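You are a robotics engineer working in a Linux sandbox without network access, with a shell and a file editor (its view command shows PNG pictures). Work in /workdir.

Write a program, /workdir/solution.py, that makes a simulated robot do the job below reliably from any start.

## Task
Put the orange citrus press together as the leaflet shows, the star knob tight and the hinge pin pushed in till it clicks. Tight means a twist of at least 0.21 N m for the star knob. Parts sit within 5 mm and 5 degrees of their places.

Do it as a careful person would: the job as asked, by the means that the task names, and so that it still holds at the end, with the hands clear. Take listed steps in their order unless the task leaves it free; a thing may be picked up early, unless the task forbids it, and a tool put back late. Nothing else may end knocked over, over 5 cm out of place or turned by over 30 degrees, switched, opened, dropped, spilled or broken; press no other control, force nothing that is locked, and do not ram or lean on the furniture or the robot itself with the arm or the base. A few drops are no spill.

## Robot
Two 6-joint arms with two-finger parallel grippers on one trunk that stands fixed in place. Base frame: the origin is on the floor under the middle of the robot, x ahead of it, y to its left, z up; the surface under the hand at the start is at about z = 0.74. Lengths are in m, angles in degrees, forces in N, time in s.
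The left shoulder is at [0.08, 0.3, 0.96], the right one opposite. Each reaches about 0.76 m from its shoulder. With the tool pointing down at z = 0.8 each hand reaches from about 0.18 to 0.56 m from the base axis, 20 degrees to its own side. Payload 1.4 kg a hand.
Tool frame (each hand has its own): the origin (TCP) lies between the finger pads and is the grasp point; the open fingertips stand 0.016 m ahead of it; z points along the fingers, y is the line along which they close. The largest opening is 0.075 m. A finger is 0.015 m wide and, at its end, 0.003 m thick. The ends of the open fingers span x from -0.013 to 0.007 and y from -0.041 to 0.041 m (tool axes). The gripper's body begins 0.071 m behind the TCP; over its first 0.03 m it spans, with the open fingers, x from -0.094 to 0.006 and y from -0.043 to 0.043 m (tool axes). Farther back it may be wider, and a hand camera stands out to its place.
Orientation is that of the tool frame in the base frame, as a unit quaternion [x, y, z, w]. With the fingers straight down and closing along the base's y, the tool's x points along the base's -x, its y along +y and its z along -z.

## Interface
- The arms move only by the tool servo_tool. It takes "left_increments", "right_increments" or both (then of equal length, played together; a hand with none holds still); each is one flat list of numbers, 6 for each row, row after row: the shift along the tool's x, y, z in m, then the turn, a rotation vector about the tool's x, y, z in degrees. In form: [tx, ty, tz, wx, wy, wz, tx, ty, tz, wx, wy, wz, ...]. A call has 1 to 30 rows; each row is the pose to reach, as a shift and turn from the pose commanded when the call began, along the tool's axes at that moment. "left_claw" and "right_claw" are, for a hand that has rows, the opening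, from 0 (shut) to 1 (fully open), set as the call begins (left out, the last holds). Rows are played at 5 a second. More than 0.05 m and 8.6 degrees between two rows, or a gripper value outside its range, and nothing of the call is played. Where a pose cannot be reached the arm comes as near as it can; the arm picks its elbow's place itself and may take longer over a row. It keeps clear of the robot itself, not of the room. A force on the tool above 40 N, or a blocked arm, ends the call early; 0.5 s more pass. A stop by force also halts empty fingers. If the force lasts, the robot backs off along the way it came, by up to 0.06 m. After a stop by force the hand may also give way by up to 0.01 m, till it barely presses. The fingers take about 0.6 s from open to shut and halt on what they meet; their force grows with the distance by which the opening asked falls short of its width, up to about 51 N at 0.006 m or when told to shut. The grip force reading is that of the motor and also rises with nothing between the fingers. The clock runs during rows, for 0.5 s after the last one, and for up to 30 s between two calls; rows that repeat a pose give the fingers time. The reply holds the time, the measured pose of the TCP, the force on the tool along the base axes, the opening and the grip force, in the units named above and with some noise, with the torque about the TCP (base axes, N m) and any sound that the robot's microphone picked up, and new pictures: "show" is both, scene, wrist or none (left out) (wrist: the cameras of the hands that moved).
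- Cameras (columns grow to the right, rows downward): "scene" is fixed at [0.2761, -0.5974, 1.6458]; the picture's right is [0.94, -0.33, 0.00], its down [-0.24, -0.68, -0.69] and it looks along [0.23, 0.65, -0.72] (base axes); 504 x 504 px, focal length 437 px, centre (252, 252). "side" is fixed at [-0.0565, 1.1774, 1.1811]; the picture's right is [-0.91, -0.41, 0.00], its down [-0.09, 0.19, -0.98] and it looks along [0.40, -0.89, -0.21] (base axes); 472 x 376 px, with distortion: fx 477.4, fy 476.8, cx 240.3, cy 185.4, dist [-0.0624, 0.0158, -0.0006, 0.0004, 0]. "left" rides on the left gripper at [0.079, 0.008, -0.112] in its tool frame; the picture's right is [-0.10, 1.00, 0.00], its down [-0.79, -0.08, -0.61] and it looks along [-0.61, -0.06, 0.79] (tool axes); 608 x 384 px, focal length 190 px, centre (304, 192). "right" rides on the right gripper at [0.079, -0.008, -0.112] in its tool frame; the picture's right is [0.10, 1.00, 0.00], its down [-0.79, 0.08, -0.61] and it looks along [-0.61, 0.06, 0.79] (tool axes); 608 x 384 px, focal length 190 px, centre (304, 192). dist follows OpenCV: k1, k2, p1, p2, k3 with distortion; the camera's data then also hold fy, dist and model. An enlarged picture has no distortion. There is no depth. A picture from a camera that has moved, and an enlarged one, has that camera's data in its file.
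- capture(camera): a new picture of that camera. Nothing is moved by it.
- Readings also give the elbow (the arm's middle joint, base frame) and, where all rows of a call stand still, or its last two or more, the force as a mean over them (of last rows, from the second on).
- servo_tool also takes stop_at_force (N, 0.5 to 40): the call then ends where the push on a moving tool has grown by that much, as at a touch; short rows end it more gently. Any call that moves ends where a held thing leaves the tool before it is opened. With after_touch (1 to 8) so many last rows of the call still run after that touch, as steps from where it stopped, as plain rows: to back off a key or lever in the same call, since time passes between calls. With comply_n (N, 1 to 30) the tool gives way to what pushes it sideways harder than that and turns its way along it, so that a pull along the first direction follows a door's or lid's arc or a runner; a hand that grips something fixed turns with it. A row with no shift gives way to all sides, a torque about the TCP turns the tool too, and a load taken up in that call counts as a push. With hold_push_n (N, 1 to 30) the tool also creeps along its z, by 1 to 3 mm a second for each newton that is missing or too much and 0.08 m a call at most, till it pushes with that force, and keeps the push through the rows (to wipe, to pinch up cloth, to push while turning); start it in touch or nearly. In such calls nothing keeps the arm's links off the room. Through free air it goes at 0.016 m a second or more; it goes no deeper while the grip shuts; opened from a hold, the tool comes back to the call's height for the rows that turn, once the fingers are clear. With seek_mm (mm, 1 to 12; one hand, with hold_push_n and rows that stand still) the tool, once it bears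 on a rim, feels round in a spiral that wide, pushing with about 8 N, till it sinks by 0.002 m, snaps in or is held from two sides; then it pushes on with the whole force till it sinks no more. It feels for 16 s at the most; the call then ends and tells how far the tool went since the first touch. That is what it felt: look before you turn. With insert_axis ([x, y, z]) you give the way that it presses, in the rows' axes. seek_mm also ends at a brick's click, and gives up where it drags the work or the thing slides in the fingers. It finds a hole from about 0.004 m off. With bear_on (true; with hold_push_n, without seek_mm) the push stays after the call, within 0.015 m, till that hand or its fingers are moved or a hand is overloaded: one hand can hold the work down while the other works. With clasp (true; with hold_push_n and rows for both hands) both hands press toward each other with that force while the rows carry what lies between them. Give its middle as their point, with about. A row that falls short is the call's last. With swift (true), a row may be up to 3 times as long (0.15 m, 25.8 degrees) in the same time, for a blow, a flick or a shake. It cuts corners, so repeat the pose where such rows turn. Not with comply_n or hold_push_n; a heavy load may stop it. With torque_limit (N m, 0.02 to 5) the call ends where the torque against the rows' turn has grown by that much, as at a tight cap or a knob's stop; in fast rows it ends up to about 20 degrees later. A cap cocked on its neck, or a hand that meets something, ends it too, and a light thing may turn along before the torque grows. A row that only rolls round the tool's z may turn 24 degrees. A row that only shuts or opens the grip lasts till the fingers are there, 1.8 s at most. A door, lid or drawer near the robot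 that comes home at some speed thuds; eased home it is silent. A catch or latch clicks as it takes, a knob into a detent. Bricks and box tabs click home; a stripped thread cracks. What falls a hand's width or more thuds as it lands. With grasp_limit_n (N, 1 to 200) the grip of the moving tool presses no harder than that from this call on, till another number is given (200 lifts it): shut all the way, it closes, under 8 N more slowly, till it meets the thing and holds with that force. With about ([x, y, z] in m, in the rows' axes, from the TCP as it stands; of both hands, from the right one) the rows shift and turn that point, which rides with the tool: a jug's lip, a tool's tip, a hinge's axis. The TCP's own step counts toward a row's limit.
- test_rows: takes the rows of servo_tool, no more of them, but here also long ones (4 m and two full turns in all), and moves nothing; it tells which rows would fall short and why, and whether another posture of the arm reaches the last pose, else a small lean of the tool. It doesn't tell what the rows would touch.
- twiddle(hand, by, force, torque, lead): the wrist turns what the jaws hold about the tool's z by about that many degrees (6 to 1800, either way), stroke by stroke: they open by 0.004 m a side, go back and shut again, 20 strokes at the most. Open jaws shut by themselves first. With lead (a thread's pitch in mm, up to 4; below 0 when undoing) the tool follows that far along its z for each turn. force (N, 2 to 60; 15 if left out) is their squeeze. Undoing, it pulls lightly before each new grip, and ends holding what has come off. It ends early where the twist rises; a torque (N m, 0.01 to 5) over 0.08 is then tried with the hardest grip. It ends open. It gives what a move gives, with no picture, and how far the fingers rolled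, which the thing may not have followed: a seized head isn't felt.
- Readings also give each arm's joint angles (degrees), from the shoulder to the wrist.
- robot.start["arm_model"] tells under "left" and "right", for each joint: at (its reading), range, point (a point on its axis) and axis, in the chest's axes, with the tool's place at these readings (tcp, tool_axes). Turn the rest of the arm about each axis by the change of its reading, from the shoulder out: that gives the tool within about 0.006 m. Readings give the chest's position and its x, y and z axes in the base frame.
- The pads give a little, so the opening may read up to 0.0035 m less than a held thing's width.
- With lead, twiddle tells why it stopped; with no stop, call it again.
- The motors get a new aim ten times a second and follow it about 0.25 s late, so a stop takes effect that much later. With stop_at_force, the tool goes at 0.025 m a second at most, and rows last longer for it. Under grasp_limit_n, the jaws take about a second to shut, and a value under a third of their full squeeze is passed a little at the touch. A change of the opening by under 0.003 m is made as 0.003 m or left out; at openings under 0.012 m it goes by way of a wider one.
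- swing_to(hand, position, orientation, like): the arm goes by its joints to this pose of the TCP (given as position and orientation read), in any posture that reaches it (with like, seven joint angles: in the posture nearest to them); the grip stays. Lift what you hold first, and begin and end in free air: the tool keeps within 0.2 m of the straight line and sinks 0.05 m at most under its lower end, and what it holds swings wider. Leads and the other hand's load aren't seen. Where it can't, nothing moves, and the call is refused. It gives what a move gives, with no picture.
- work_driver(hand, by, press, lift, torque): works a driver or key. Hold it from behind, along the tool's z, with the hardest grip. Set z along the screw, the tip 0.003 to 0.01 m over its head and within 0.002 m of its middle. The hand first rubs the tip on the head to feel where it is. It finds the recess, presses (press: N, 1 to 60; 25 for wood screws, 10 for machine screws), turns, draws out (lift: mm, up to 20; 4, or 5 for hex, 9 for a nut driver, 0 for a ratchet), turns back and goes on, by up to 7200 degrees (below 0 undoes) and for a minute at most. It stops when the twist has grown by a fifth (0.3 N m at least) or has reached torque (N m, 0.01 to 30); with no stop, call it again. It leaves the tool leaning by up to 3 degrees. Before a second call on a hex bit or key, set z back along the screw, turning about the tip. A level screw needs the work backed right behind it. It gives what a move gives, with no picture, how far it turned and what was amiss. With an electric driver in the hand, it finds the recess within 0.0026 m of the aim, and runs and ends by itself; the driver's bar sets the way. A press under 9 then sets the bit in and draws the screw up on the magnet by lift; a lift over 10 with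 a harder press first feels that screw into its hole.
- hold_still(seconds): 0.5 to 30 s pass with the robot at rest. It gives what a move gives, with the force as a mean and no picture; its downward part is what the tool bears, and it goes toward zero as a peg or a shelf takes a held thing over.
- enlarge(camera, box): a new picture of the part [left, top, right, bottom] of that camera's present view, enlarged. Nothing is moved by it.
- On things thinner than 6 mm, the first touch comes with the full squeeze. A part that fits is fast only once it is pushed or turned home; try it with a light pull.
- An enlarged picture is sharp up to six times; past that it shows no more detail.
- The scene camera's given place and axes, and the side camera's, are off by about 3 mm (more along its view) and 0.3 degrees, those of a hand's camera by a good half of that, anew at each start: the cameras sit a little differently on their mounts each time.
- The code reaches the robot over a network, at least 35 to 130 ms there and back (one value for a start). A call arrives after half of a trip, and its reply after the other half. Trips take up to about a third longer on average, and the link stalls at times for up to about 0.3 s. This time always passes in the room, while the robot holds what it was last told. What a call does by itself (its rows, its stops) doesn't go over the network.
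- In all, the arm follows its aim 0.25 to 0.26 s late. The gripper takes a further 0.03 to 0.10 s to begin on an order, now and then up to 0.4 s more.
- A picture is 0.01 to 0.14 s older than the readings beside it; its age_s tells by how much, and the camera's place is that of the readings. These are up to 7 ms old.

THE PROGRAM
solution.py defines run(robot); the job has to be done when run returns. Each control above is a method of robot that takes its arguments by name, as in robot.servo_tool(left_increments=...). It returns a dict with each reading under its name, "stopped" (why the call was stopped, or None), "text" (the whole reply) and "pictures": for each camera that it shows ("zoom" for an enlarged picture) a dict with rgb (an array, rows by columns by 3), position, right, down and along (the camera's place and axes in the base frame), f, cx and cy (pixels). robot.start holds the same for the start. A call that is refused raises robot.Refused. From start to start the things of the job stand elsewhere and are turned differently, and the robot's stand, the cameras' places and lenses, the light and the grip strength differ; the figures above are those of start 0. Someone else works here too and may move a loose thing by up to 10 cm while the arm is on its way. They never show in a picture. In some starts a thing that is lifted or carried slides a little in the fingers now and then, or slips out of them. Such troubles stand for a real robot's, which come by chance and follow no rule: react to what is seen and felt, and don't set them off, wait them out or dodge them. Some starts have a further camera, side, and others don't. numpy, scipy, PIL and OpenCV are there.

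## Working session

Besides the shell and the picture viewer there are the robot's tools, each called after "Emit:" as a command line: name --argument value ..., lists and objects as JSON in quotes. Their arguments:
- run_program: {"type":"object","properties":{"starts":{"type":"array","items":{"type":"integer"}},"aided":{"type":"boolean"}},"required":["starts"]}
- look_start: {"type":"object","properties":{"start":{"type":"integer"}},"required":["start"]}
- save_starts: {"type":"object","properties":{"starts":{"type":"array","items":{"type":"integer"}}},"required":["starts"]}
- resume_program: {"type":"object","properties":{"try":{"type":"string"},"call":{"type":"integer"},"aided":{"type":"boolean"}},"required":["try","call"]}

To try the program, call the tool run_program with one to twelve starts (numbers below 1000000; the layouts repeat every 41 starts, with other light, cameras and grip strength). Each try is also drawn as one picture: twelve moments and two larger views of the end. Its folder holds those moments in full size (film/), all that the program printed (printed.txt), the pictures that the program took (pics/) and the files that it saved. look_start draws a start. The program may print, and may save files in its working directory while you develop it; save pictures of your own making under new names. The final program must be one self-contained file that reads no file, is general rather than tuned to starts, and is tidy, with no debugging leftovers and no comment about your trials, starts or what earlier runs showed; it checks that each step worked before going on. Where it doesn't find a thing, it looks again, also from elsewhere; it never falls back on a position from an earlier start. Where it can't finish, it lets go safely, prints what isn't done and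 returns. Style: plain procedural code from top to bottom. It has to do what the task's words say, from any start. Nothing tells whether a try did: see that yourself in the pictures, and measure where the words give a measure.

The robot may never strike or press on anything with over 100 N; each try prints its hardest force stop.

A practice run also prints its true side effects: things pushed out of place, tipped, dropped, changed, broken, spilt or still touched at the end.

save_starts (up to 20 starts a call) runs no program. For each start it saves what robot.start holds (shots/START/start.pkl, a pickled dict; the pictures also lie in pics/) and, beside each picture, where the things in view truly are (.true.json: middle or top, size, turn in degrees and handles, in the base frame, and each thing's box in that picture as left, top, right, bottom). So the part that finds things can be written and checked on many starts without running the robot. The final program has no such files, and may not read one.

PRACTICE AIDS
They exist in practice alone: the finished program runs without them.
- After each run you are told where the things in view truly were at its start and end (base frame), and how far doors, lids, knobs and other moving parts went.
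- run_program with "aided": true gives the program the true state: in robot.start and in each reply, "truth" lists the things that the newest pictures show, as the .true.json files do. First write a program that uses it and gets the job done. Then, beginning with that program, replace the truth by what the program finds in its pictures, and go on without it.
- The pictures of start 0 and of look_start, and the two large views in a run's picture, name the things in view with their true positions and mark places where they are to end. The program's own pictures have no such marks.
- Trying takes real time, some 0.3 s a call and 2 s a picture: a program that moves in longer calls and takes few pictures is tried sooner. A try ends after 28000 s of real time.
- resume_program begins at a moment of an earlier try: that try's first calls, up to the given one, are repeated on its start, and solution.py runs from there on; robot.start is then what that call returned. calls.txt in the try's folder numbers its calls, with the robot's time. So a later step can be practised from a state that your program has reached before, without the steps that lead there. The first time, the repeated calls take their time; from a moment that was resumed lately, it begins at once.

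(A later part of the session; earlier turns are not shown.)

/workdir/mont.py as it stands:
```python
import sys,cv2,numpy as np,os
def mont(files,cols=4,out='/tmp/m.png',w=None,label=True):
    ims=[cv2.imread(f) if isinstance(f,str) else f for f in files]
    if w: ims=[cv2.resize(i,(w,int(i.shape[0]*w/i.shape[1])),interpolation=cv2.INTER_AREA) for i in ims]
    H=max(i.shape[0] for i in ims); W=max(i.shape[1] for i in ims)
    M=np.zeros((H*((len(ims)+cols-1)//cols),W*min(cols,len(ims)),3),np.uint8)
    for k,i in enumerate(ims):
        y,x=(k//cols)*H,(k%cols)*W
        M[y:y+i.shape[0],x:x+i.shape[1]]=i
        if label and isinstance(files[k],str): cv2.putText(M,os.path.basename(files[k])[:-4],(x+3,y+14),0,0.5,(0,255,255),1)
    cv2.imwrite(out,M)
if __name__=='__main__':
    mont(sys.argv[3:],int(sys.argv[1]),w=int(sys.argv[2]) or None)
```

View /tmp/m.png

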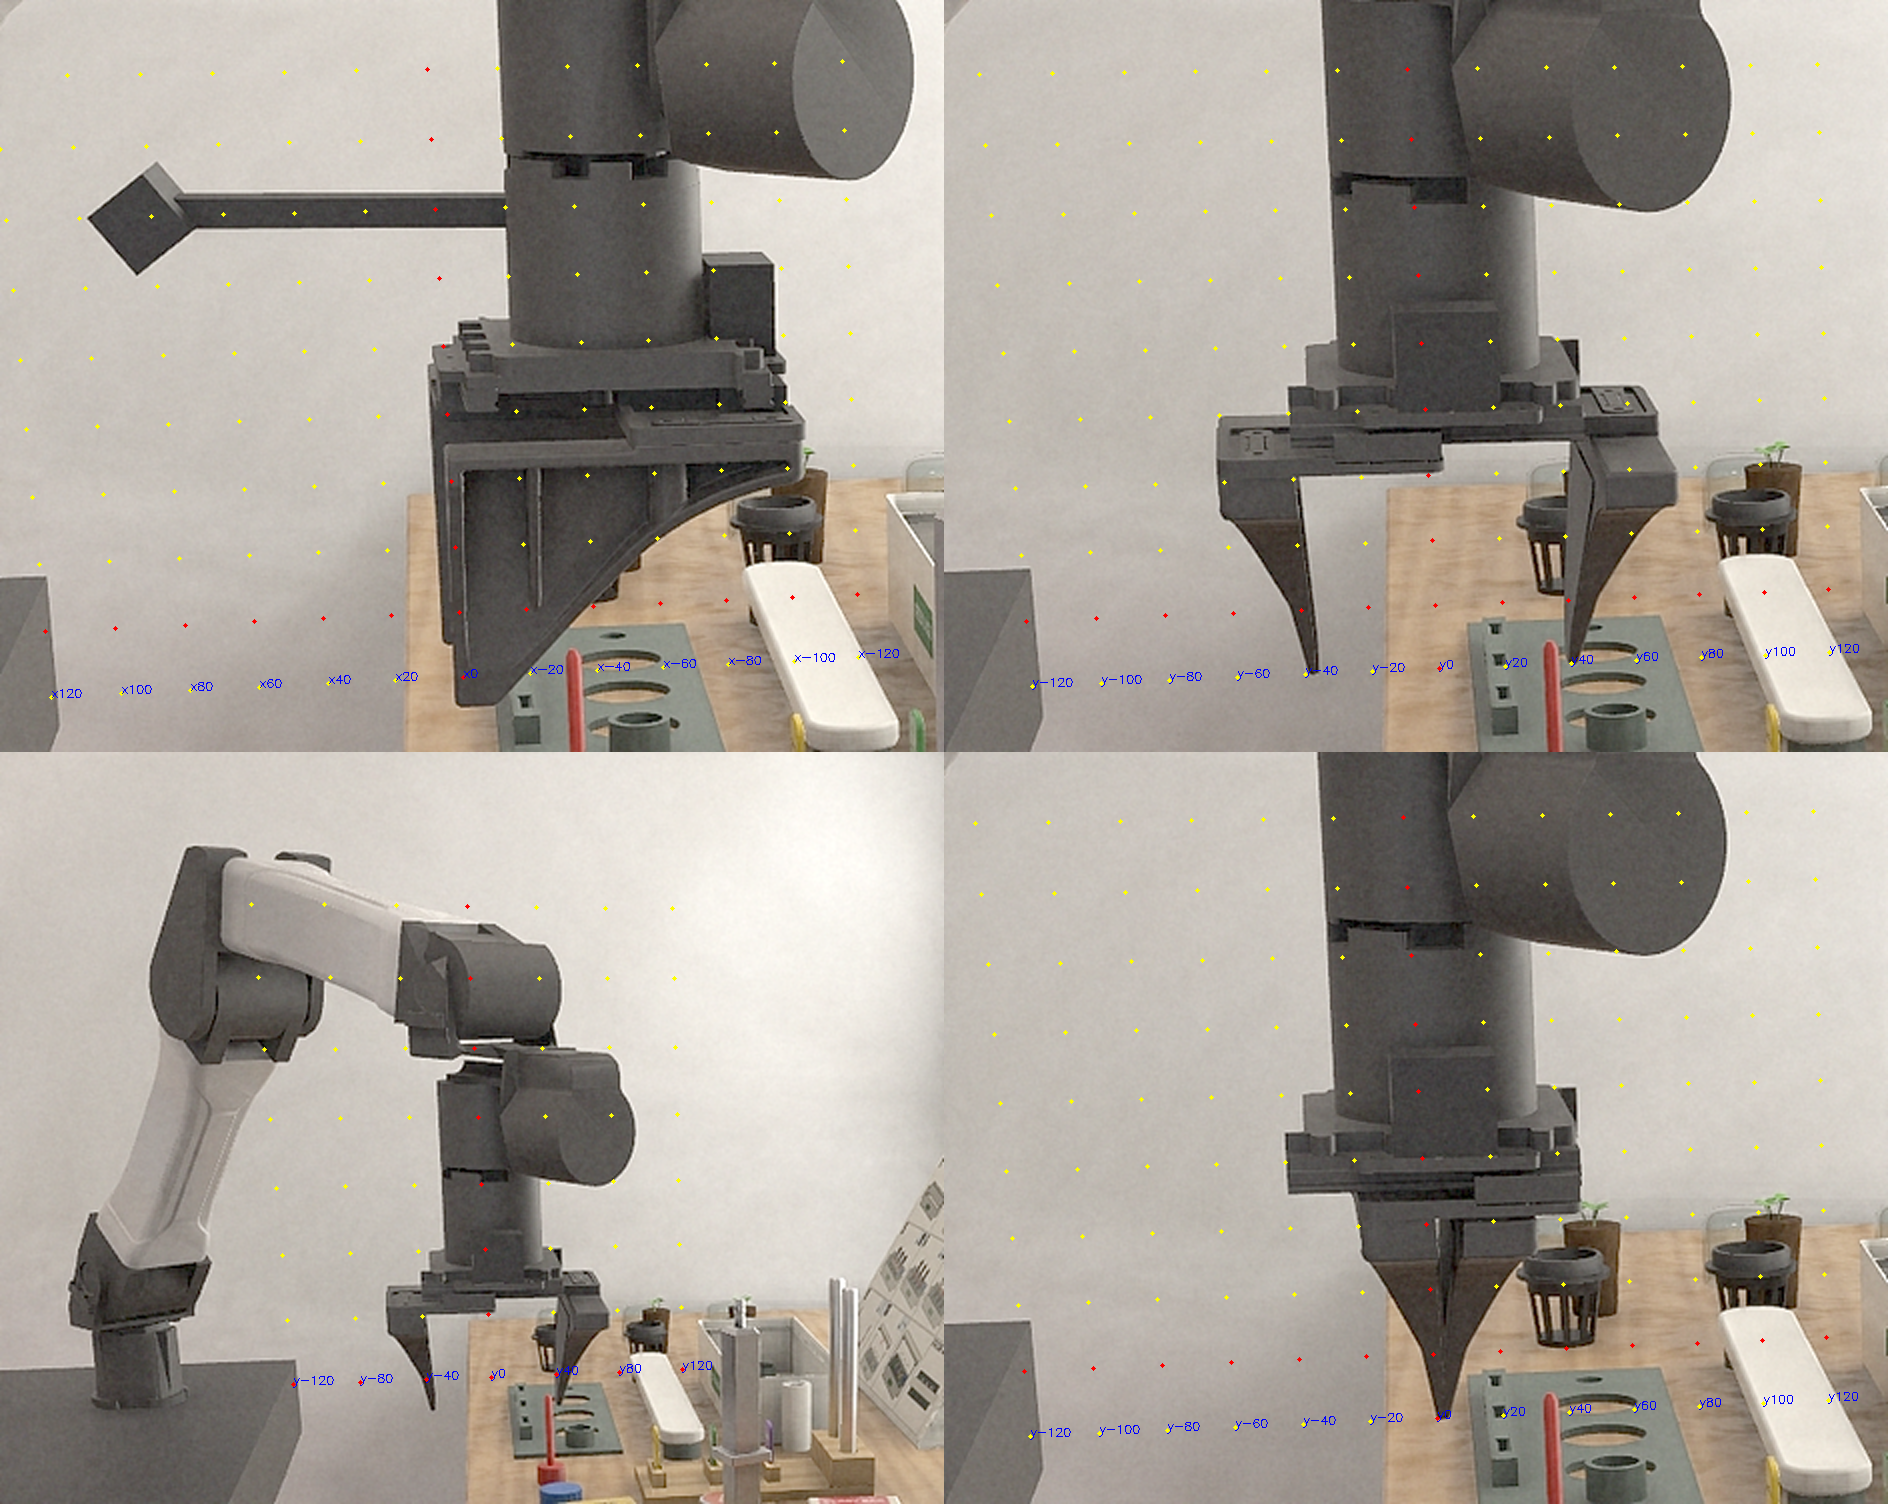

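```bash
cd /workdir; ls; wc -l src/*; cat src/a_base.py src/b_mesh.py
```

```text
an1.py
an2.py
dev.py
dev_models.py
err.pkl
fitpar.py
mk.sh
mont.py
par.json
par_new.json
pics
runs
shots
solution.py
src
start0
truth.pkl
  112 src/a_base.py
   77 src/b_mesh.py
  178 src/c_fit.py
   66 src/d_parts.py
   28 src/exp1.py
   17 src/exp2.py
   55 src/exp3.py
   48 src/exp4.py
   41 src/x_motion0.py
  622 total
import numpy as np
import cv2
from scipy.spatial.transform import Rotation


# ---------------------------------------------------------------- poses

def rot(axis, degrees):
    """Rotation matrix about 'x', 'y', 'z' or a vector."""
    if isinstance(axis, str):
        axis = np.eye(3)['xyz'.index(axis)]
    return cv2.Rodrigues(unit(axis) * np.radians(degrees))[0]


def unit(v):
    v = np.asarray(v, float)
    return v / np.maximum(np.linalg.norm(v, axis=-1, keepdims=True), 1e-12)


def pose(R=None, p=(0, 0, 0)):
    T = np.eye(4)
    if R is not None:
        T[:3, :3] = R
    T[:3, 3] = p
    return T


def shift(x=0.0, y=0.0, z=0.0):
    return pose(None, (x, y, z))


def turn(axis, degrees):
    return pose(rot(axis, degrees))


def inv(T):
    return pose(T[:3, :3].T, -T[:3, :3].T @ T[:3, 3])


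def apply(T, points):
    return np.asarray(points, float) @ T[:3, :3].T + T[:3, 3]


def rotvec(R):
    """Rotation vector in degrees."""
    return Rotation.from_matrix(R[:3, :3]).as_rotvec(degrees=True)


def from_rotvec(w):
    return cv2.Rodrigues(np.radians(np.asarray(w, float)))[0]


def gap(A, B):
    """Distance (m) and angle (degrees) between two poses."""
    return np.linalg.norm(A[:3, 3] - B[:3, 3]), np.linalg.norm(rotvec(A[:3, :3].T @ B[:3, :3]))


def blend(A, B, s):
    R = A[:3, :3] @ from_rotvec(s * rotvec(A[:3, :3].T @ B[:3, :3]))
    return pose(R, A[:3, 3] + s * (B[:3, 3] - A[:3, 3]))


def yaw_of(T):
    return np.degrees(np.arctan2(T[1, 0], T[0, 0]))


def tilt_of(T):
    return np.degrees(np.arccos(np.clip(T[2, 2], -1, 1)))


def wrap(degrees, period=360.0):
    return (degrees + period / 2) % period - period / 2


# ---------------------------------------------------------------- the arms

SHOULDER = {'left': np.array([0.06, 0.3, 0.96]), 'right': np.array([0.06, -0.3, 0.96])}
UPPER_ARM, FOREARM, WRIST_LINK, SHOULDER_OUT, ELBOW_BEND = 0.264, 0.2522, 0.074, 0.02, 13.75
WRIST_TO_TCP = np.array([0.044, 0.0, 0.1665])
JOINT_LOW = np.array([-148.0, -88, 14, -88, -88, -118])
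JOINT_HIGH = np.array([148.0, 118, 175, 88, 88, 118])


def arm_pose(hand, q):
    """Tool pose for joints (azimuth, shoulder, elbow, pitch, side swing, roll)."""
    a2, a3, pitch = np.radians([q[1], q[1] + q[2] - ELBOW_BEND, q[1] + q[2] + q[3]])
    r = SHOULDER_OUT + UPPER_ARM * np.sin(a2) + FOREARM * np.sin(a3) + WRIST_LINK * np.sin(pitch)
    h = UPPER_ARM * np.cos(a2) + FOREARM * np.cos(a3) + WRIST_LINK * np.cos(pitch)
    R = rot('z', q[0]) @ rot('y', np.degrees(pitch)) @ rot('x', q[4]) @ rot('z', q[5])
    return pose(R, SHOULDER[hand] + rot('z', q[0]) @ [r, 0, h] + R @ WRIST_TO_TCP)


def arm_joints(hand, T):
    """Joints for one or many tool poses, and the room (degrees) to the nearest limit."""
    R, p = T[..., :3, :3], T[..., :3, 3]
    w = p - R @ WRIST_TO_TCP - SHOULDER[hand]
    az = np.arctan2(w[..., 1], w[..., 0])
    c, s = np.cos(az)[..., None], np.sin(az)[..., None]
    row0, row1 = c * R[..., 0, :] + s * R[..., 1, :], c * R[..., 1, :] - s * R[..., 0, :]
    swing = -np.arcsin(np.clip(row1[..., 2], -1, 1))
    pitch = np.arctan2(row0[..., 2], R[..., 2, 2]) % (2 * np.pi)
    roll = np.arctan2(row1[..., 0], row1[..., 1])
    r = np.hypot(w[..., 0], w[..., 1]) - SHOULDER_OUT - WRIST_LINK * np.sin(pitch)
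    h = w[..., 2] - WRIST_LINK * np.cos(pitch)
    cos_bend = (r * r + h * h - UPPER_ARM ** 2 - FOREARM ** 2) / (2 * UPPER_ARM * FOREARM)
    bend = np.arccos(np.clip(cos_bend, -1, 1))
    a2 = np.arctan2(r, h) - np.arctan2(FOREARM * np.sin(bend), UPPER_ARM + FOREARM * np.cos(bend))
    a3 = bend + np.radians(ELBOW_BEND)
    q = np.degrees(np.stack([az, a2, a3, pitch - a2 - a3, swing, roll], -1))
    room = np.minimum(q - JOINT_LOW, JOINT_HIGH - q)
    room[..., 2] = np.minimum(room[..., 2], 0.5 * (q[..., 2] - JOINT_LOW[2]) - 5)
    return q, room.min(-1) - 100 * np.maximum(cos_bend - 1, 0)


# ---------------------------------------------------------------- meshes

AIR, ORANGE, BLACK, STEEL, RUBBER, HIDING = range(6)


def circle(r, z, n=32, x=0.0):
    a = np.arange(n) * 2 * np.pi / n
    return np.stack([x + r * np.cos(a), r * np.sin(a), np.full(n, float(z))], 1)


def oblong(x0, x1, half, z, corner=0.0, n=1):
    """Outline of a rectangle whose corners are rounded in n steps."""
    out = []
    for k, (x, y) in enumerate([(x1, half), (x0, half), (x0, -half), (x1, -half)]):
        mid = np.array([x, y]) - corner * np.array([(1, 1), (-1, 1), (-1, -1), (1, -1)][k])
        for a in (k + (np.arange(n + 1) / n if corner else np.zeros(1))) * np.pi / 2:
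            out.append([mid[0] + corner * np.cos(a), mid[1] + corner * np.sin(a), z])
    return np.array(out, float)


def square(half, z, corner=0.0, n=1):
    return oblong(-half, half, half, z, corner, n)


def lobed(r, depth, lobes, z, n):
    ring = circle(1.0, z, n)
    ring[:, :2] *= (r - depth * (1 - np.cos(lobes * np.arange(n) * 2 * np.pi / n)) / 2)[:, None]
    return ring


def loft(rings, material, hollow=False, place=None, sharp=40.0):
    """A solid through outlines (mm): capped at both ends, or closed in itself when hollow."""
    n, m = len(rings[0]), len(rings)
    V = np.concatenate(list(rings) + [rings[0].mean(0)[None], rings[-1].mean(0)[None]]) / 1000
    i = np.arange(n)
    j = (i + 1) % n
    F = []
    for k in range(m if hollow else m - 1):
        a, b = k * n, (k + 1) % m * n
        F += [np.stack([a + i, a + j, b + j], 1), np.stack([a + i, b + j, b + i], 1)]
    if not hollow:
        a = (m - 1) * n
        F += [np.stack([j, i, np.full(n, m * n)], 1), np.stack([a + i, a + j, np.full(n, m * n + 1)], 1)]
    F = np.concatenate(F)
    if place is not None:
        V = apply(place, V)
    if np.linalg.det(V[F]).sum() < 0:
        F = F[:, ::-1]
    return V, F, material, sharp


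def lathe(profile, material, hollow=False, place=None, n=32, x=0.0, sharp=40.0):
    return loft([circle(r, z, n, x) for r, z in profile], material, hollow, place, sharp)


def slab(outline_xz, y0, y1, material):
    """A side outline drawn out along y."""
    o = np.array(outline_xz, float)
    return loft([np.stack([o[:, 0], np.full(len(o), y), o[:, 1]], 1) for y in (y0, y1)], material)


def mesh(*solids):
    """Joins solids and lists their edges with the two faces at each."""
    first = np.cumsum([0] + [len(s[0]) for s in solids])
    V = np.concatenate([s[0] for s in solids])
    F = np.concatenate([s[1] + k for s, k in zip(solids, first)])
    material, limit = (np.concatenate([np.full(len(s[1]), s[k]) for s in solids]) for k in (2, 3))
    N = unit(np.cross(V[F[:, 1]] - V[F[:, 0]], V[F[:, 2]] - V[F[:, 0]]))
    E = np.sort(np.concatenate([F[:, [0, 1]], F[:, [1, 2]], F[:, [2, 0]]]), 1)
    order = np.lexsort(E.T)
    E, faces = E[order][::2], (order % len(F)).reshape(-1, 2)
    bend = np.degrees(np.arccos(np.clip((N[faces[:, 0]] * N[faces[:, 1]]).sum(1), -1, 1)))
    keep = bend > 0.5
    return dict(V=V, F=F, N=N, material=material, E=E[keep], faces=faces[keep],
                sharp=(bend > limit[faces[:, 0]])[keep])
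```

```bash
cd /workdir; cat src/c_fit.py src/d_parts.py; cat dev.py; cat src/x_motion0.py src/exp4.py
```

```text
# ---------------------------------------------------------------- pictures and edges

def as_view(picture):
    """A picture with its camera, as redness, brightness and warmth on log scales."""
    rgb = picture['rgb']
    f, cx, cy = picture['f'], picture['cx'] - 0.5, picture['cy'] - 0.5
    if picture.get('dist') is not None:
        K = np.array([[f, 0, cx], [0, picture.get('fy', f), cy], [0, 0, 1]])
        rgb = cv2.undistort(rgb, K, np.array(picture['dist'], float), None,
                            np.array([[f, 0, cx], [0, f, cy], [0, 0, 1]]))
    smooth = cv2.GaussianBlur(rgb.astype(np.float32), (0, 0), 0.8)
    r, g, b = cv2.split(smooth)
    layers = cv2.merge([np.log((r + 14) / (g + 14)), np.log((r + g + b) / 3 + 22), np.log((r + 20) / (b + 20))])
    axes = Rotation.from_matrix(np.array([picture['right'], picture['down'], picture['along']]).T).as_matrix()
    return dict(rgb=rgb, layers=layers, f=f, centre=np.array([cx, cy]), size=np.array(rgb.shape[1::-1]),
                camera=pose(axes, picture['position']))


def project(view, P):
    """Pixels of points given in the camera's frame."""
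    return view['centre'] + view['f'] * P[..., :2] / np.maximum(P[..., 2:], 1e-3)


def facing(bodies):
    """The triangles of (mesh, pose in the camera's frame) pairs that face the camera, set up for rays."""
    sides, planes, materials, owners = [], [], [], []
    for k, (m, T) in enumerate(bodies):
        V, N = apply(T, m['V']), m['N'] @ T[:3, :3].T
        d = (N * V[m['F'][:, 0]]).sum(1)
        front = d < -1e-7
        a, b, c = V[m['F'][front]].transpose(1, 0, 2)
        sides.append(unit(np.stack([np.cross(b, a), np.cross(c, b), np.cross(a, c)])))
        planes.append(N[front] / d[front, None])
        materials.append(m['material'][front])
        owners.append(np.full(front.sum(), k))
    return (np.concatenate(sides, 1).astype(np.float32), np.concatenate(planes).astype(np.float32),
            np.concatenate(materials), np.concatenate(owners))


def cast(triangles, rays):
    """Depth, material, normal and owner of what each ray (x, y, 1) meets first."""
    sides, planes, materials, owners = triangles
    rays = rays.astype(np.float32)
    inside = np.minimum(np.minimum(rays @ sides[0].T, rays @ sides[1].T), rays @ sides[2].T) > -1e-7
    nearness = (rays @ planes.T) * inside
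    hit = nearness.argmax(1)
    best = nearness[np.arange(len(rays)), hit]
    met = best > 1e-3
    return (1 / np.maximum(best, 1e-3), np.where(met, materials[hit], AIR), unit(planes[hit]),
            np.where(met, owners[hit], -1))


def outline(view, m, T, others=(), count=400, clip=True):
    """Points on the visible edges of a mesh at pose T in the camera's frame, with what lies to either side."""
    V, N = apply(T, m['V']), m['N'] @ T[:3, :3].T
    front = ((N * V[m['F'][:, 0]]).sum(1) < 0)[m['faces']]
    E = m['E'][(front[:, 0] != front[:, 1]) | (m['sharp'] & front.any(1))]
    E = E[(V[E, 2] > 0.02).all(1)]
    ends = project(view, V[E])
    length = np.linalg.norm(ends[:, 1] - ends[:, 0], axis=1)
    if clip:
        length = length * ((ends.max(1) > 0) & (ends.min(1) < view['size'])).all(1)
    total = np.concatenate([[0], np.cumsum(length)])
    if total[-1] < 20:
        return None
    spacing = max(total[-1] / (2 * count), 1.5)
    along = np.arange(spacing / 2, total[-1], spacing)
    k = np.searchsorted(total, along) - 1
    t = ((along - total[k]) / length[k])[:, None]
    P = V[E[k, 0]] * (1 - t) + V[E[k, 1]] * t
    tangent = unit(ends[k, 1] - ends[k, 0])
    normal = np.stack([-tangent[:, 1], tangent[:, 0]], 1)
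    triangles = facing([(m, T)] + list(others))
    rays = P / P[:, 2:]
    keep = cast(triangles, rays)[0] > P[:, 2] - 0.0008
    if clip:
        uv = project(view, P)
        keep &= ((uv > 4) & (uv < view['size'] - 5)).all(1)
    if keep.sum() < 8:
        return None
    k, t, P, normal, rays = k[keep], t[keep], P[keep], normal[keep], rays[keep]
    step = np.pad(normal, ((0, 0), (0, 1))) * np.maximum(0.8 / view['f'], 0.0003 / P[:, 2:])
    (d0, m0, n0, o0), (d1, m1, n1, o1) = cast(triangles, rays - step), cast(triangles, rays + step)
    keep = (m0 != m1) | ((n0 * n1).sum(1) < 0.85) | (np.abs(d0 - d1) > 0.006)
    keep &= ((o0 == 0) | (o1 == 0)) & (m0 != HIDING) & (m1 != HIDING) & ((m0 != AIR) | (m1 != AIR))
    dark0, dark1 = np.isin(m0, (BLACK, RUBBER)), np.isin(m1, (BLACK, RUBBER))
    keep &= ~(dark0 & dark1)
    red = (m1 == ORANGE).astype(int) - (m0 == ORANGE)
    bright = np.where(red == 0, dark0.astype(int) - dark1, 0)
    if keep.sum() < 8:
        return None
    found = dict(points=apply(inv(T), P), normal=normal, red=red, bright=bright,
                 weight=np.where((m0 == m1) & (m0 == ORANGE), 0.5, 1.0), edge=E[k], t=t)
    return {key: value[keep] for key, value in found.items()}


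def edge_strength(slope, red, bright):
    """How well slopes (last axis: redness, brightness, warmth) suit each kind of edge; 1 is a fair edge."""
    plain = np.hypot(slope[..., 1], 0.8 * slope[..., 2]) / 0.035
    return np.maximum(np.where(red != 0, red * slope[..., 0] / 0.04,
                               np.where(bright != 0, bright * slope[..., 1] / 0.07, plain)), 0)


def edge_candidates(view, samples, T, reach, keep=4):
    """The strongest picture edges along each sample's normal: offsets in pixels, and their worth."""
    uv, normal = project(view, apply(T, samples['points'])), samples['normal']
    stride = max(1.0, reach / 24)
    steps = np.arange(-np.ceil(reach / stride) - 2, np.ceil(reach / stride) + 3) * stride
    tangent = normal[:, ::-1] * [1, -1]
    layers = view['layers'] if stride < 1.3 else cv2.GaussianBlur(view['layers'], (0, 0), 0.5 * stride)
    profile = 0
    for side in (-1.5, 0, 1.5):
        grid = ((uv + side * stride * tangent)[:, None] + steps[:, None] * normal[:, None]).astype(np.float32)
        profile = profile + cv2.remap(layers, grid, None, cv2.INTER_LINEAR, borderMode=cv2.BORDER_REPLICATE) / 3
    g = edge_strength((profile[:, 2:] - profile[:, :-2]) / 2, samples['red'][:, None], samples['bright'][:, None])
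    a, b, c = g[:, :-2], g[:, 1:-1], g[:, 2:]
    peaks = np.where((b > a) & (b >= c) & (b > 0.3), b, 0)
    offset = steps[2:-2] + stride * np.clip(0.5 * (a - c) / np.minimum(a - 2 * b + c, -1e-6), -0.5, 0.5)
    best = np.argsort(-peaks, 1)[:, :keep]
    peaks, offset = np.take_along_axis(peaks, best, 1), np.take_along_axis(offset, best, 1)
    worth = peaks ** 2 / (peaks ** 2 + 0.6) * np.sqrt(peaks / np.maximum(peaks[:, :1], 1e-6))
    return (uv * normal).sum(1)[:, None] + offset, worth


def nudge(T, x):
    """T moved by x: a shift (m) and a turn (radians), both in its own frame."""
    return T @ pose(cv2.Rodrigues(np.array(x[3:], float))[0], x[:3])


def offset_of(T0, T):
    D = inv(T0) @ T
    return np.concatenate([D[:3, 3], np.radians(rotvec(D))])


def edge_jacobian(view, samples, T):
    """Each sample's place along its normal (pixels), and how that changes with a nudge of T."""
    P, n = apply(T, samples['points']), samples['normal']
    g = np.concatenate([n, -(n * P[:, :2]).sum(1, keepdims=True) / P[:, 2:]], 1) * view['f'] / P[:, 2:]
    g = g @ T[:3, :3]
    return (project(view, P) * n).sum(1), np.concatenate([g, np.cross(samples['points'], g)], 1)


def weigh_edges(miss, worth, sigma):
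    """Blends each sample's candidates by their distance: its likely miss and its weight."""
    w = worth * np.exp(-0.5 * (miss / sigma) ** 2)
    total = w.sum(1)
    return (w * miss).sum(1) / np.maximum(total, 1e-9), total / (total + 0.25)


def fit_edges(view, m, T0, covariance, others=(), reach=0.008, start=None, count=400):
    """Fits a mesh to a picture, from a guess T0 in the camera's frame with its covariance.

    Gives the pose, the information that the picture holds about it, and the share of the edges that were met."""
    T = T0 if start is None else start
    prior = np.linalg.inv(covariance)
    per_metre = view['f'] / max(apply(T, m['V'].mean(0))[2], 0.05)
    finest = max(0.9, 0.00025 * per_metre)
    span = max(reach * per_metre, 4 * finest)
    while True:
        samples = outline(view, m, T, others, count)
        if samples is None:
            return T0, np.zeros((6, 6)), 0.0
        found, worth = edge_candidates(view, samples, T, span)
        independent = min(1.0, 40 / len(found))
        for sigma in np.geomspace(span / 2, max(span / 6, finest), 6):
            place, J = edge_jacobian(view, samples, T)
            miss, w = weigh_edges(found - place[:, None], worth, sigma)
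            w = w * samples['weight'] * independent / max(0.5 * sigma, 0.8 * finest) ** 2
            information = (J.T * w) @ J
            T = nudge(T, np.linalg.solve(information + prior, (J.T * w) @ miss - prior @ offset_of(T0, T)))
        if span <= 4 * finest:
            break
        span = max(span / 2.2, 4 * finest)
    place = edge_jacobian(view, samples, T)[0]
    met = (worth * np.exp(-0.5 * ((found - place[:, None]) / (1.5 * finest)) ** 2)).max(1)
    return T, information, float((met * samples['weight']).sum() / samples['weight'].sum())


# ---------------------------------------------------------------- the parts (outlines in mm)

ALONG_X, ALONG_Y = turn('y', 90), turn('x', -90)


def fork_ear(y0, y1):
    a = np.radians(np.linspace(-90, 90, 11))
    outer = np.vstack([[15, 11], np.stack([30 + 10.4 * np.cos(a), 21.3 + 10.4 * np.sin(a)], 1), [15, 31.6], [15, 21.3]])
    a = np.concatenate([[-2.4], a, [2.4, np.pi]])
    inner = np.stack([30 + 4.2 * np.cos(a), 21.3 + 4.2 * np.sin(a)], 1)
    return loft([np.stack([o[:, 0], np.full(len(o), y), o[:, 1]], 1)
                 for o, y in ((outer, y0), (outer, y1), (inner, y1), (inner, y0))], ORANGE, hollow=True)


def stand_foot(inset, z):
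    return oblong(-33 + inset, 148.7 - inset, 57.9 - inset, z, 39.6 - inset, 6)


def stud_hole(z):
    return circle(4.6, z, 16) @ rot('z', -11.25)


MESH = {
    'stand': mesh(
        loft([stand_foot(2.5, 3), stand_foot(0, 5.5), stand_foot(0, 12.6), stand_foot(1.3, 15.6), stand_foot(4.3, 17)],
             ORANGE, sharp=60),
        lathe([(36.2, 17), (36.2, 17.5)], BLACK, x=85),
        loft([square(23.7, 17, 5, 3), square(17, 30, 4, 3), square(16.8, 46, 3, 3)], ORANGE),
        loft([square(9.8, 46), square(9.8, 196.6), square(8.2, 200)], STEEL, sharp=20),
        loft([square(16, 105.7, 1.5), square(16, 112, 1.5)], STEEL),
        lathe([(3.7, 200), (3.7, 218), (2.2, 220)], STEEL, n=12, sharp=60)),
    'ring': mesh(
        loft([square(16.5, 0, 4, 3), square(16.5, 36, 4, 3), square(10.2, 36, 0.01, 3), square(10.2, 0, 0.01, 3)],
             ORANGE, hollow=True),
        lathe([(49.2, 0), (49.2, 11.6), (41.1, 11.6), (41.1, 0)], ORANGE, hollow=True, n=48, x=85),
        slab([(15.5, 0.6), (37.3, 0.6), (37.3, 10.1), (15.5, 30.2)], -6.8, 6.8, ORANGE)),
    'funnel': mesh(
        lathe([(15.6, 0), (15.6, 8), (39.5, 20.5), (39.5, 32.5), (47, 32.5), (47, 50), (45, 50), (45, 35), (37.7, 35),
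               (37.7, 23), (14.1, 9), (14.1, 0)], STEEL, hollow=True, n=40)),
    'cone': mesh(
        lathe([(43, 1.7), (43, 2)], STEEL, n=48),
        lathe([(24.6, 2), (24.2, 13.5), (20.6, 21.5), (15.3, 29.5), (6.9, 36.5), (1, 41)], STEEL, n=24, sharp=100),
        *[loft([oblong(28.3, 39, 1.2, 1.9), oblong(28.3, 39, 1.2, 2.02)], BLACK, place=turn('z', 15 * k))
          for k in range(24)]),
    'head': mesh(
        loft([square(16.1, 0, 2.6, 3), square(16.1, 28.3, 2.6, 3)], ORANGE),
        loft([square(16.5, 28.3, 1, 3), square(16.5, 36, 1, 3), stud_hole(36), stud_hole(28.3)], ORANGE, hollow=True),
        fork_ear(6.6, 14.6), fork_ear(-14.6, -6.6),
        loft([oblong(15, 39, 14.5, 0), oblong(15, 39, 14.5, 9.5)], ORANGE)),
    'knob': mesh(
        loft([lobed(15.5, 2.6, 6, 9.2, 36), lobed(15.9, 2.6, 6, 9.6, 36), lobed(15.9, 2.6, 6, 20.4, 36),
              lobed(13.3, 2.6, 6, 23, 36)], BLACK),
        lathe([(9.8, 0), (9.8, 9.2)], BLACK, n=20)),
    'lever': mesh(
        lathe([(10.4, -6), (10.4, 6), (4.1, 6), (4.1, -6)], ORANGE, hollow=True, place=ALONG_Y, n=20),
        loft([oblong(5.5, 132.5, 5.6, -6.9), oblong(5.5, 132.5, 5.6, 7.1)], ORANGE),
        lathe([(9.3, 131.4), (10.4, 132.5), (11.1, 187.2), (7.6, 190.8)], BLACK, place=ALONG_X, n=16, sharp=60),
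        lathe([(37.5, -62), (35.6, -52), (32.5, -42), (27.4, -32), (17.7, -22), (5.2, -15.8), (5.2, -6.9)], STEEL,
              n=24, x=55)),
    'pin': mesh(
        loft([circle(10.1, -21.5, 6), circle(11.1, -20.5, 6), circle(11.1, -1, 6), circle(10.1, 0, 6)], BLACK,
             place=ALONG_X @ turn('z', 30)),
        lathe([(3.6, 0), (3.6, 30), (1.3, 36.8)], STEEL, place=ALONG_X, n=12, sharp=60)),
}
import sys,os,json,pickle,glob,time
sys.path.insert(0,'/workdir')
from mont import mont
def load(*names):
    for f in names: exec(compile(open(f'/workdir/src/{f}.py').read(),f'/workdir/src/{f}.py','exec'),globals())
load('a_base','b_mesh','c_fit','d_parts')
np.set_printoptions(precision=3,suppress=True,linewidth=200)
TN=dict(ring='ring arm',head='fork head',lever='press lever',pin='hinge pin',knob='star knob',cone='reamer cone',funnel='juice funnel',stand='citrus press stand')
def true_pose(n,t):
    m=MESH[n]; lo=m['V'].min(0); lo[2]=0 if n in('stand','cone') else lo[2]; c=(m['V'].max(0)+lo)/2
    return pose(rot('z',t['yaw']+(90 if n=='pin' else 0)),t['centre'])@shift(*-c)
def dots(img,view,m,T,others=(),M=None,count=300,col=None):
    s=outline(view,m,T,others,count)
    if s is None: return img
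    uv=project(view,apply(T,s['points']))
    if M is not None: uv=uv@M[:,:2].T+M[:,2]
    for (u,v),r,b in zip(uv,s['red'],s['bright']):
        cv2.circle(img,(int(round(u*16)),int(round(v*16))),10,col or ((0,255,0) if r else (255,255,0) if b else (255,0,255)),-1,cv2.LINE_AA,4)
    return img
def show(view,m,T,others=(),out=330):
    uv=project(view,apply(T,m['V'])); c=(uv.max(0)+uv.min(0))/2; h=(uv.max(0)-uv.min(0)).max()/2*1.1
    M=np.array([[out/2/h,0,out/2-c[0]*out/2/h],[0,out/2/h,out/2-c[1]*out/2/h]])
    return dots(cv2.warpAffine(view['rgb'][...,::-1],M,(out,out),flags=cv2.INTER_CUBIC),view,m,T,others,M)
def load_pic(path):
    j=json.load(open(path[:-4]+'.json')); j['rgb']=cv2.imread(path)[...,::-1].copy(); return j
def cov(p,a): return np.diag(np.concatenate([np.broadcast_to(p,3),np.radians(np.broadcast_to(a,3))])**2)
def rpose(r,h): return pose(Rotation.from_quat(r[h+'_orientation']).as_matrix(),r[h+'_position'])

S = {}
def note(r):
    S['r'] = r
    return r
def tool(hand):
    r = S['r']
    return pose(Rotation.from_quat(r[hand + '_orientation']).as_matrix(), r[hand + '_position'])
def rows_for(A, path):
    out = []
    for T in path:
        D = inv(A) @ T
        out += [float(v) for v in D[:3, 3]] + [float(v) for v in rotvec(D)]
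    return out
def line(A, B, step=0.03, ang=6.0):
    d, a = gap(A, B)
    n = max(1, int(np.ceil(max(d / step, a / ang))))
    return [blend(A, B, (i + 1) / n) for i in range(n)]
def go(hand, B, step=0.03, ang=6.0, verbose=True, **kw):
    A = tool(hand)
    path = line(A, B, step, ang)
    while path:
        part, path = path[:30], path[30:]
        r = note(S['robot'].servo_tool(**{hand + '_increments': rows_for(A, part)}, **kw))
        A = part[-1]
        if r['stopped']: print('STOP', r['stopped']); break
    T = tool(hand)
    if verbose: print('go', hand, 't %.1f' % r['time_s'], 'err mm', ((T[:3, 3] - B[:3, 3]) * 1000).round(1), 'deg', rotvec(T[:3,:3] @ B[:3,:3].T).round(1), 'F', r[hand + '_wrist_force'], 'room %.0f' % arm_joints(hand, B)[1])
    return r
def cam_of(P):
    return pose(np.array([P['right'], P['down'], P['along']]).T, P['position'])
def tool_at(p, az, lean, roll=0.0):
    return pose(rot('z', az) @ rot('y', 180 - lean) @ rot('z', roll), p)
def zoom_at(cam, Cw, pt, radius, P0):
    c = apply(inv(Cw), pt); f = P0['f']; H, W = P0['rgb'].shape[:2]
    u, v = f * c[0] / c[2] + P0['cx'], f * c[1] / c[2] + P0['cy']
    h = max(f * radius / c[2], H / 12); w = h * W / H
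    h = min(h, H / 2); w = min(w, W / 2)
    u = np.clip(u, w, W - w); v = np.clip(v, h, H - h)
    r = S['robot'].enlarge(camera=cam, box=[int(round(x)) for x in (u - w, v - h, u + w, v + h)])
    return r['pictures']['zoom']

def jmove(hand, T):
    q0, q1 = arm_joints(hand, tool(hand))[0], arm_joints(hand, T)[0]
    N = int(np.abs(q1 - q0).max() / 5) + 2
    path = [arm_pose(hand, q0 + (q1 - q0) * (i + 1) / N) for i in range(N)]
    A = tool(hand)
    while path:
        note(S['robot'].servo_tool(**{hand + '_increments': rows_for(A, path[:30])})); A = path[:30][-1]; path = path[30:]
def run(robot):
    import json, pickle
    S['robot'] = robot; note(robot.start)
    out = open('log.txt', 'w')
    jmove('right', arm_pose('right', [-135, -10, 110, 75, 0, 0]))
    print(S['r']['text'], file=out)
    go('left', tool_at((0.3, 0.2, 1.0), 0, 0), verbose=False)
    def probe(name, path):
        r = robot.test_rows(left_increments=rows_for(tool('left'), path))
        print(name, r['text'][:200], file=out)
    for y in (0.05, 0.2):
      for z in (0.77, 0.8, 0.83, 0.87):
        for az, lean, roll in ((0, 0, 0), (0, 30, 0), (-30, 0, 60)):
            probe((y, z, az, lean, roll), [tool_at((0.36 - 0.008 * i, y, z), az, lean, roll) for i in range(29)])
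    probe('down', [tool_at((0.12, 0.05, 0.95 - 0.004 * i), 0, 0) for i in range(29)])
    log = []
    for roll, c in ((-45, 1), (45, 1), (45, 0)):
        jmove('left', tool_at((0.33, 0.0, 0.93), -45, 0, roll))
        go('left', tool_at((0.33, 0.0, 0.93), -45, 0, roll), verbose=False, left_claw=c)
        note(robot.hold_still(seconds=1))
        P0 = robot.start['pictures']['side']
        P = zoom_at('side', cam_of(P0), apply(tool('left'), [-.01, 0, -.07]), 0.11, P0)
        log.append(('side', 'left', {k: v for k, v in S['r'].items() if k != 'pictures'}, P))
        P = zoom_at('side', cam_of(P0), apply(tool('left'), [-.01, 0, -.15]), 0.22, P0)
        log.append(('side', 'left', {k: v for k, v in S['r'].items() if k != 'pictures'}, P))
    # settling
    rng = np.random.default_rng(0)
    for mode in range(3):
        for k in range(6):
            B = tool_at(np.array((0.36, 0.03, 0.95)) + rng.uniform(-.01, .01, 3), -20, 15, 60)
            errs = []
            for it in range(4):
                A = tool('left'); path = line(A, B, 0.02, 4)
                if it and mode == 1: path = [blend(A, B, 0.6)]
                if mode == 2:
                    path += [B @ shift(*(a * np.array([1, 1, 1]))) @ turn([1, 1, 1], a * 250) for a in (.003, -.002, .0013, -.0008, .0004, 0)]
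                note(robot.servo_tool(left_increments=rows_for(A, path)))
                errs.append(((tool('left') - B)[:3, 3] * 1000).round(1).tolist() + [round(float(gap(tool('left'), B)[1]), 1)])
            print(mode, errs, file=out)
    pickle.dump(log, open('log.pkl', 'wb'))
```

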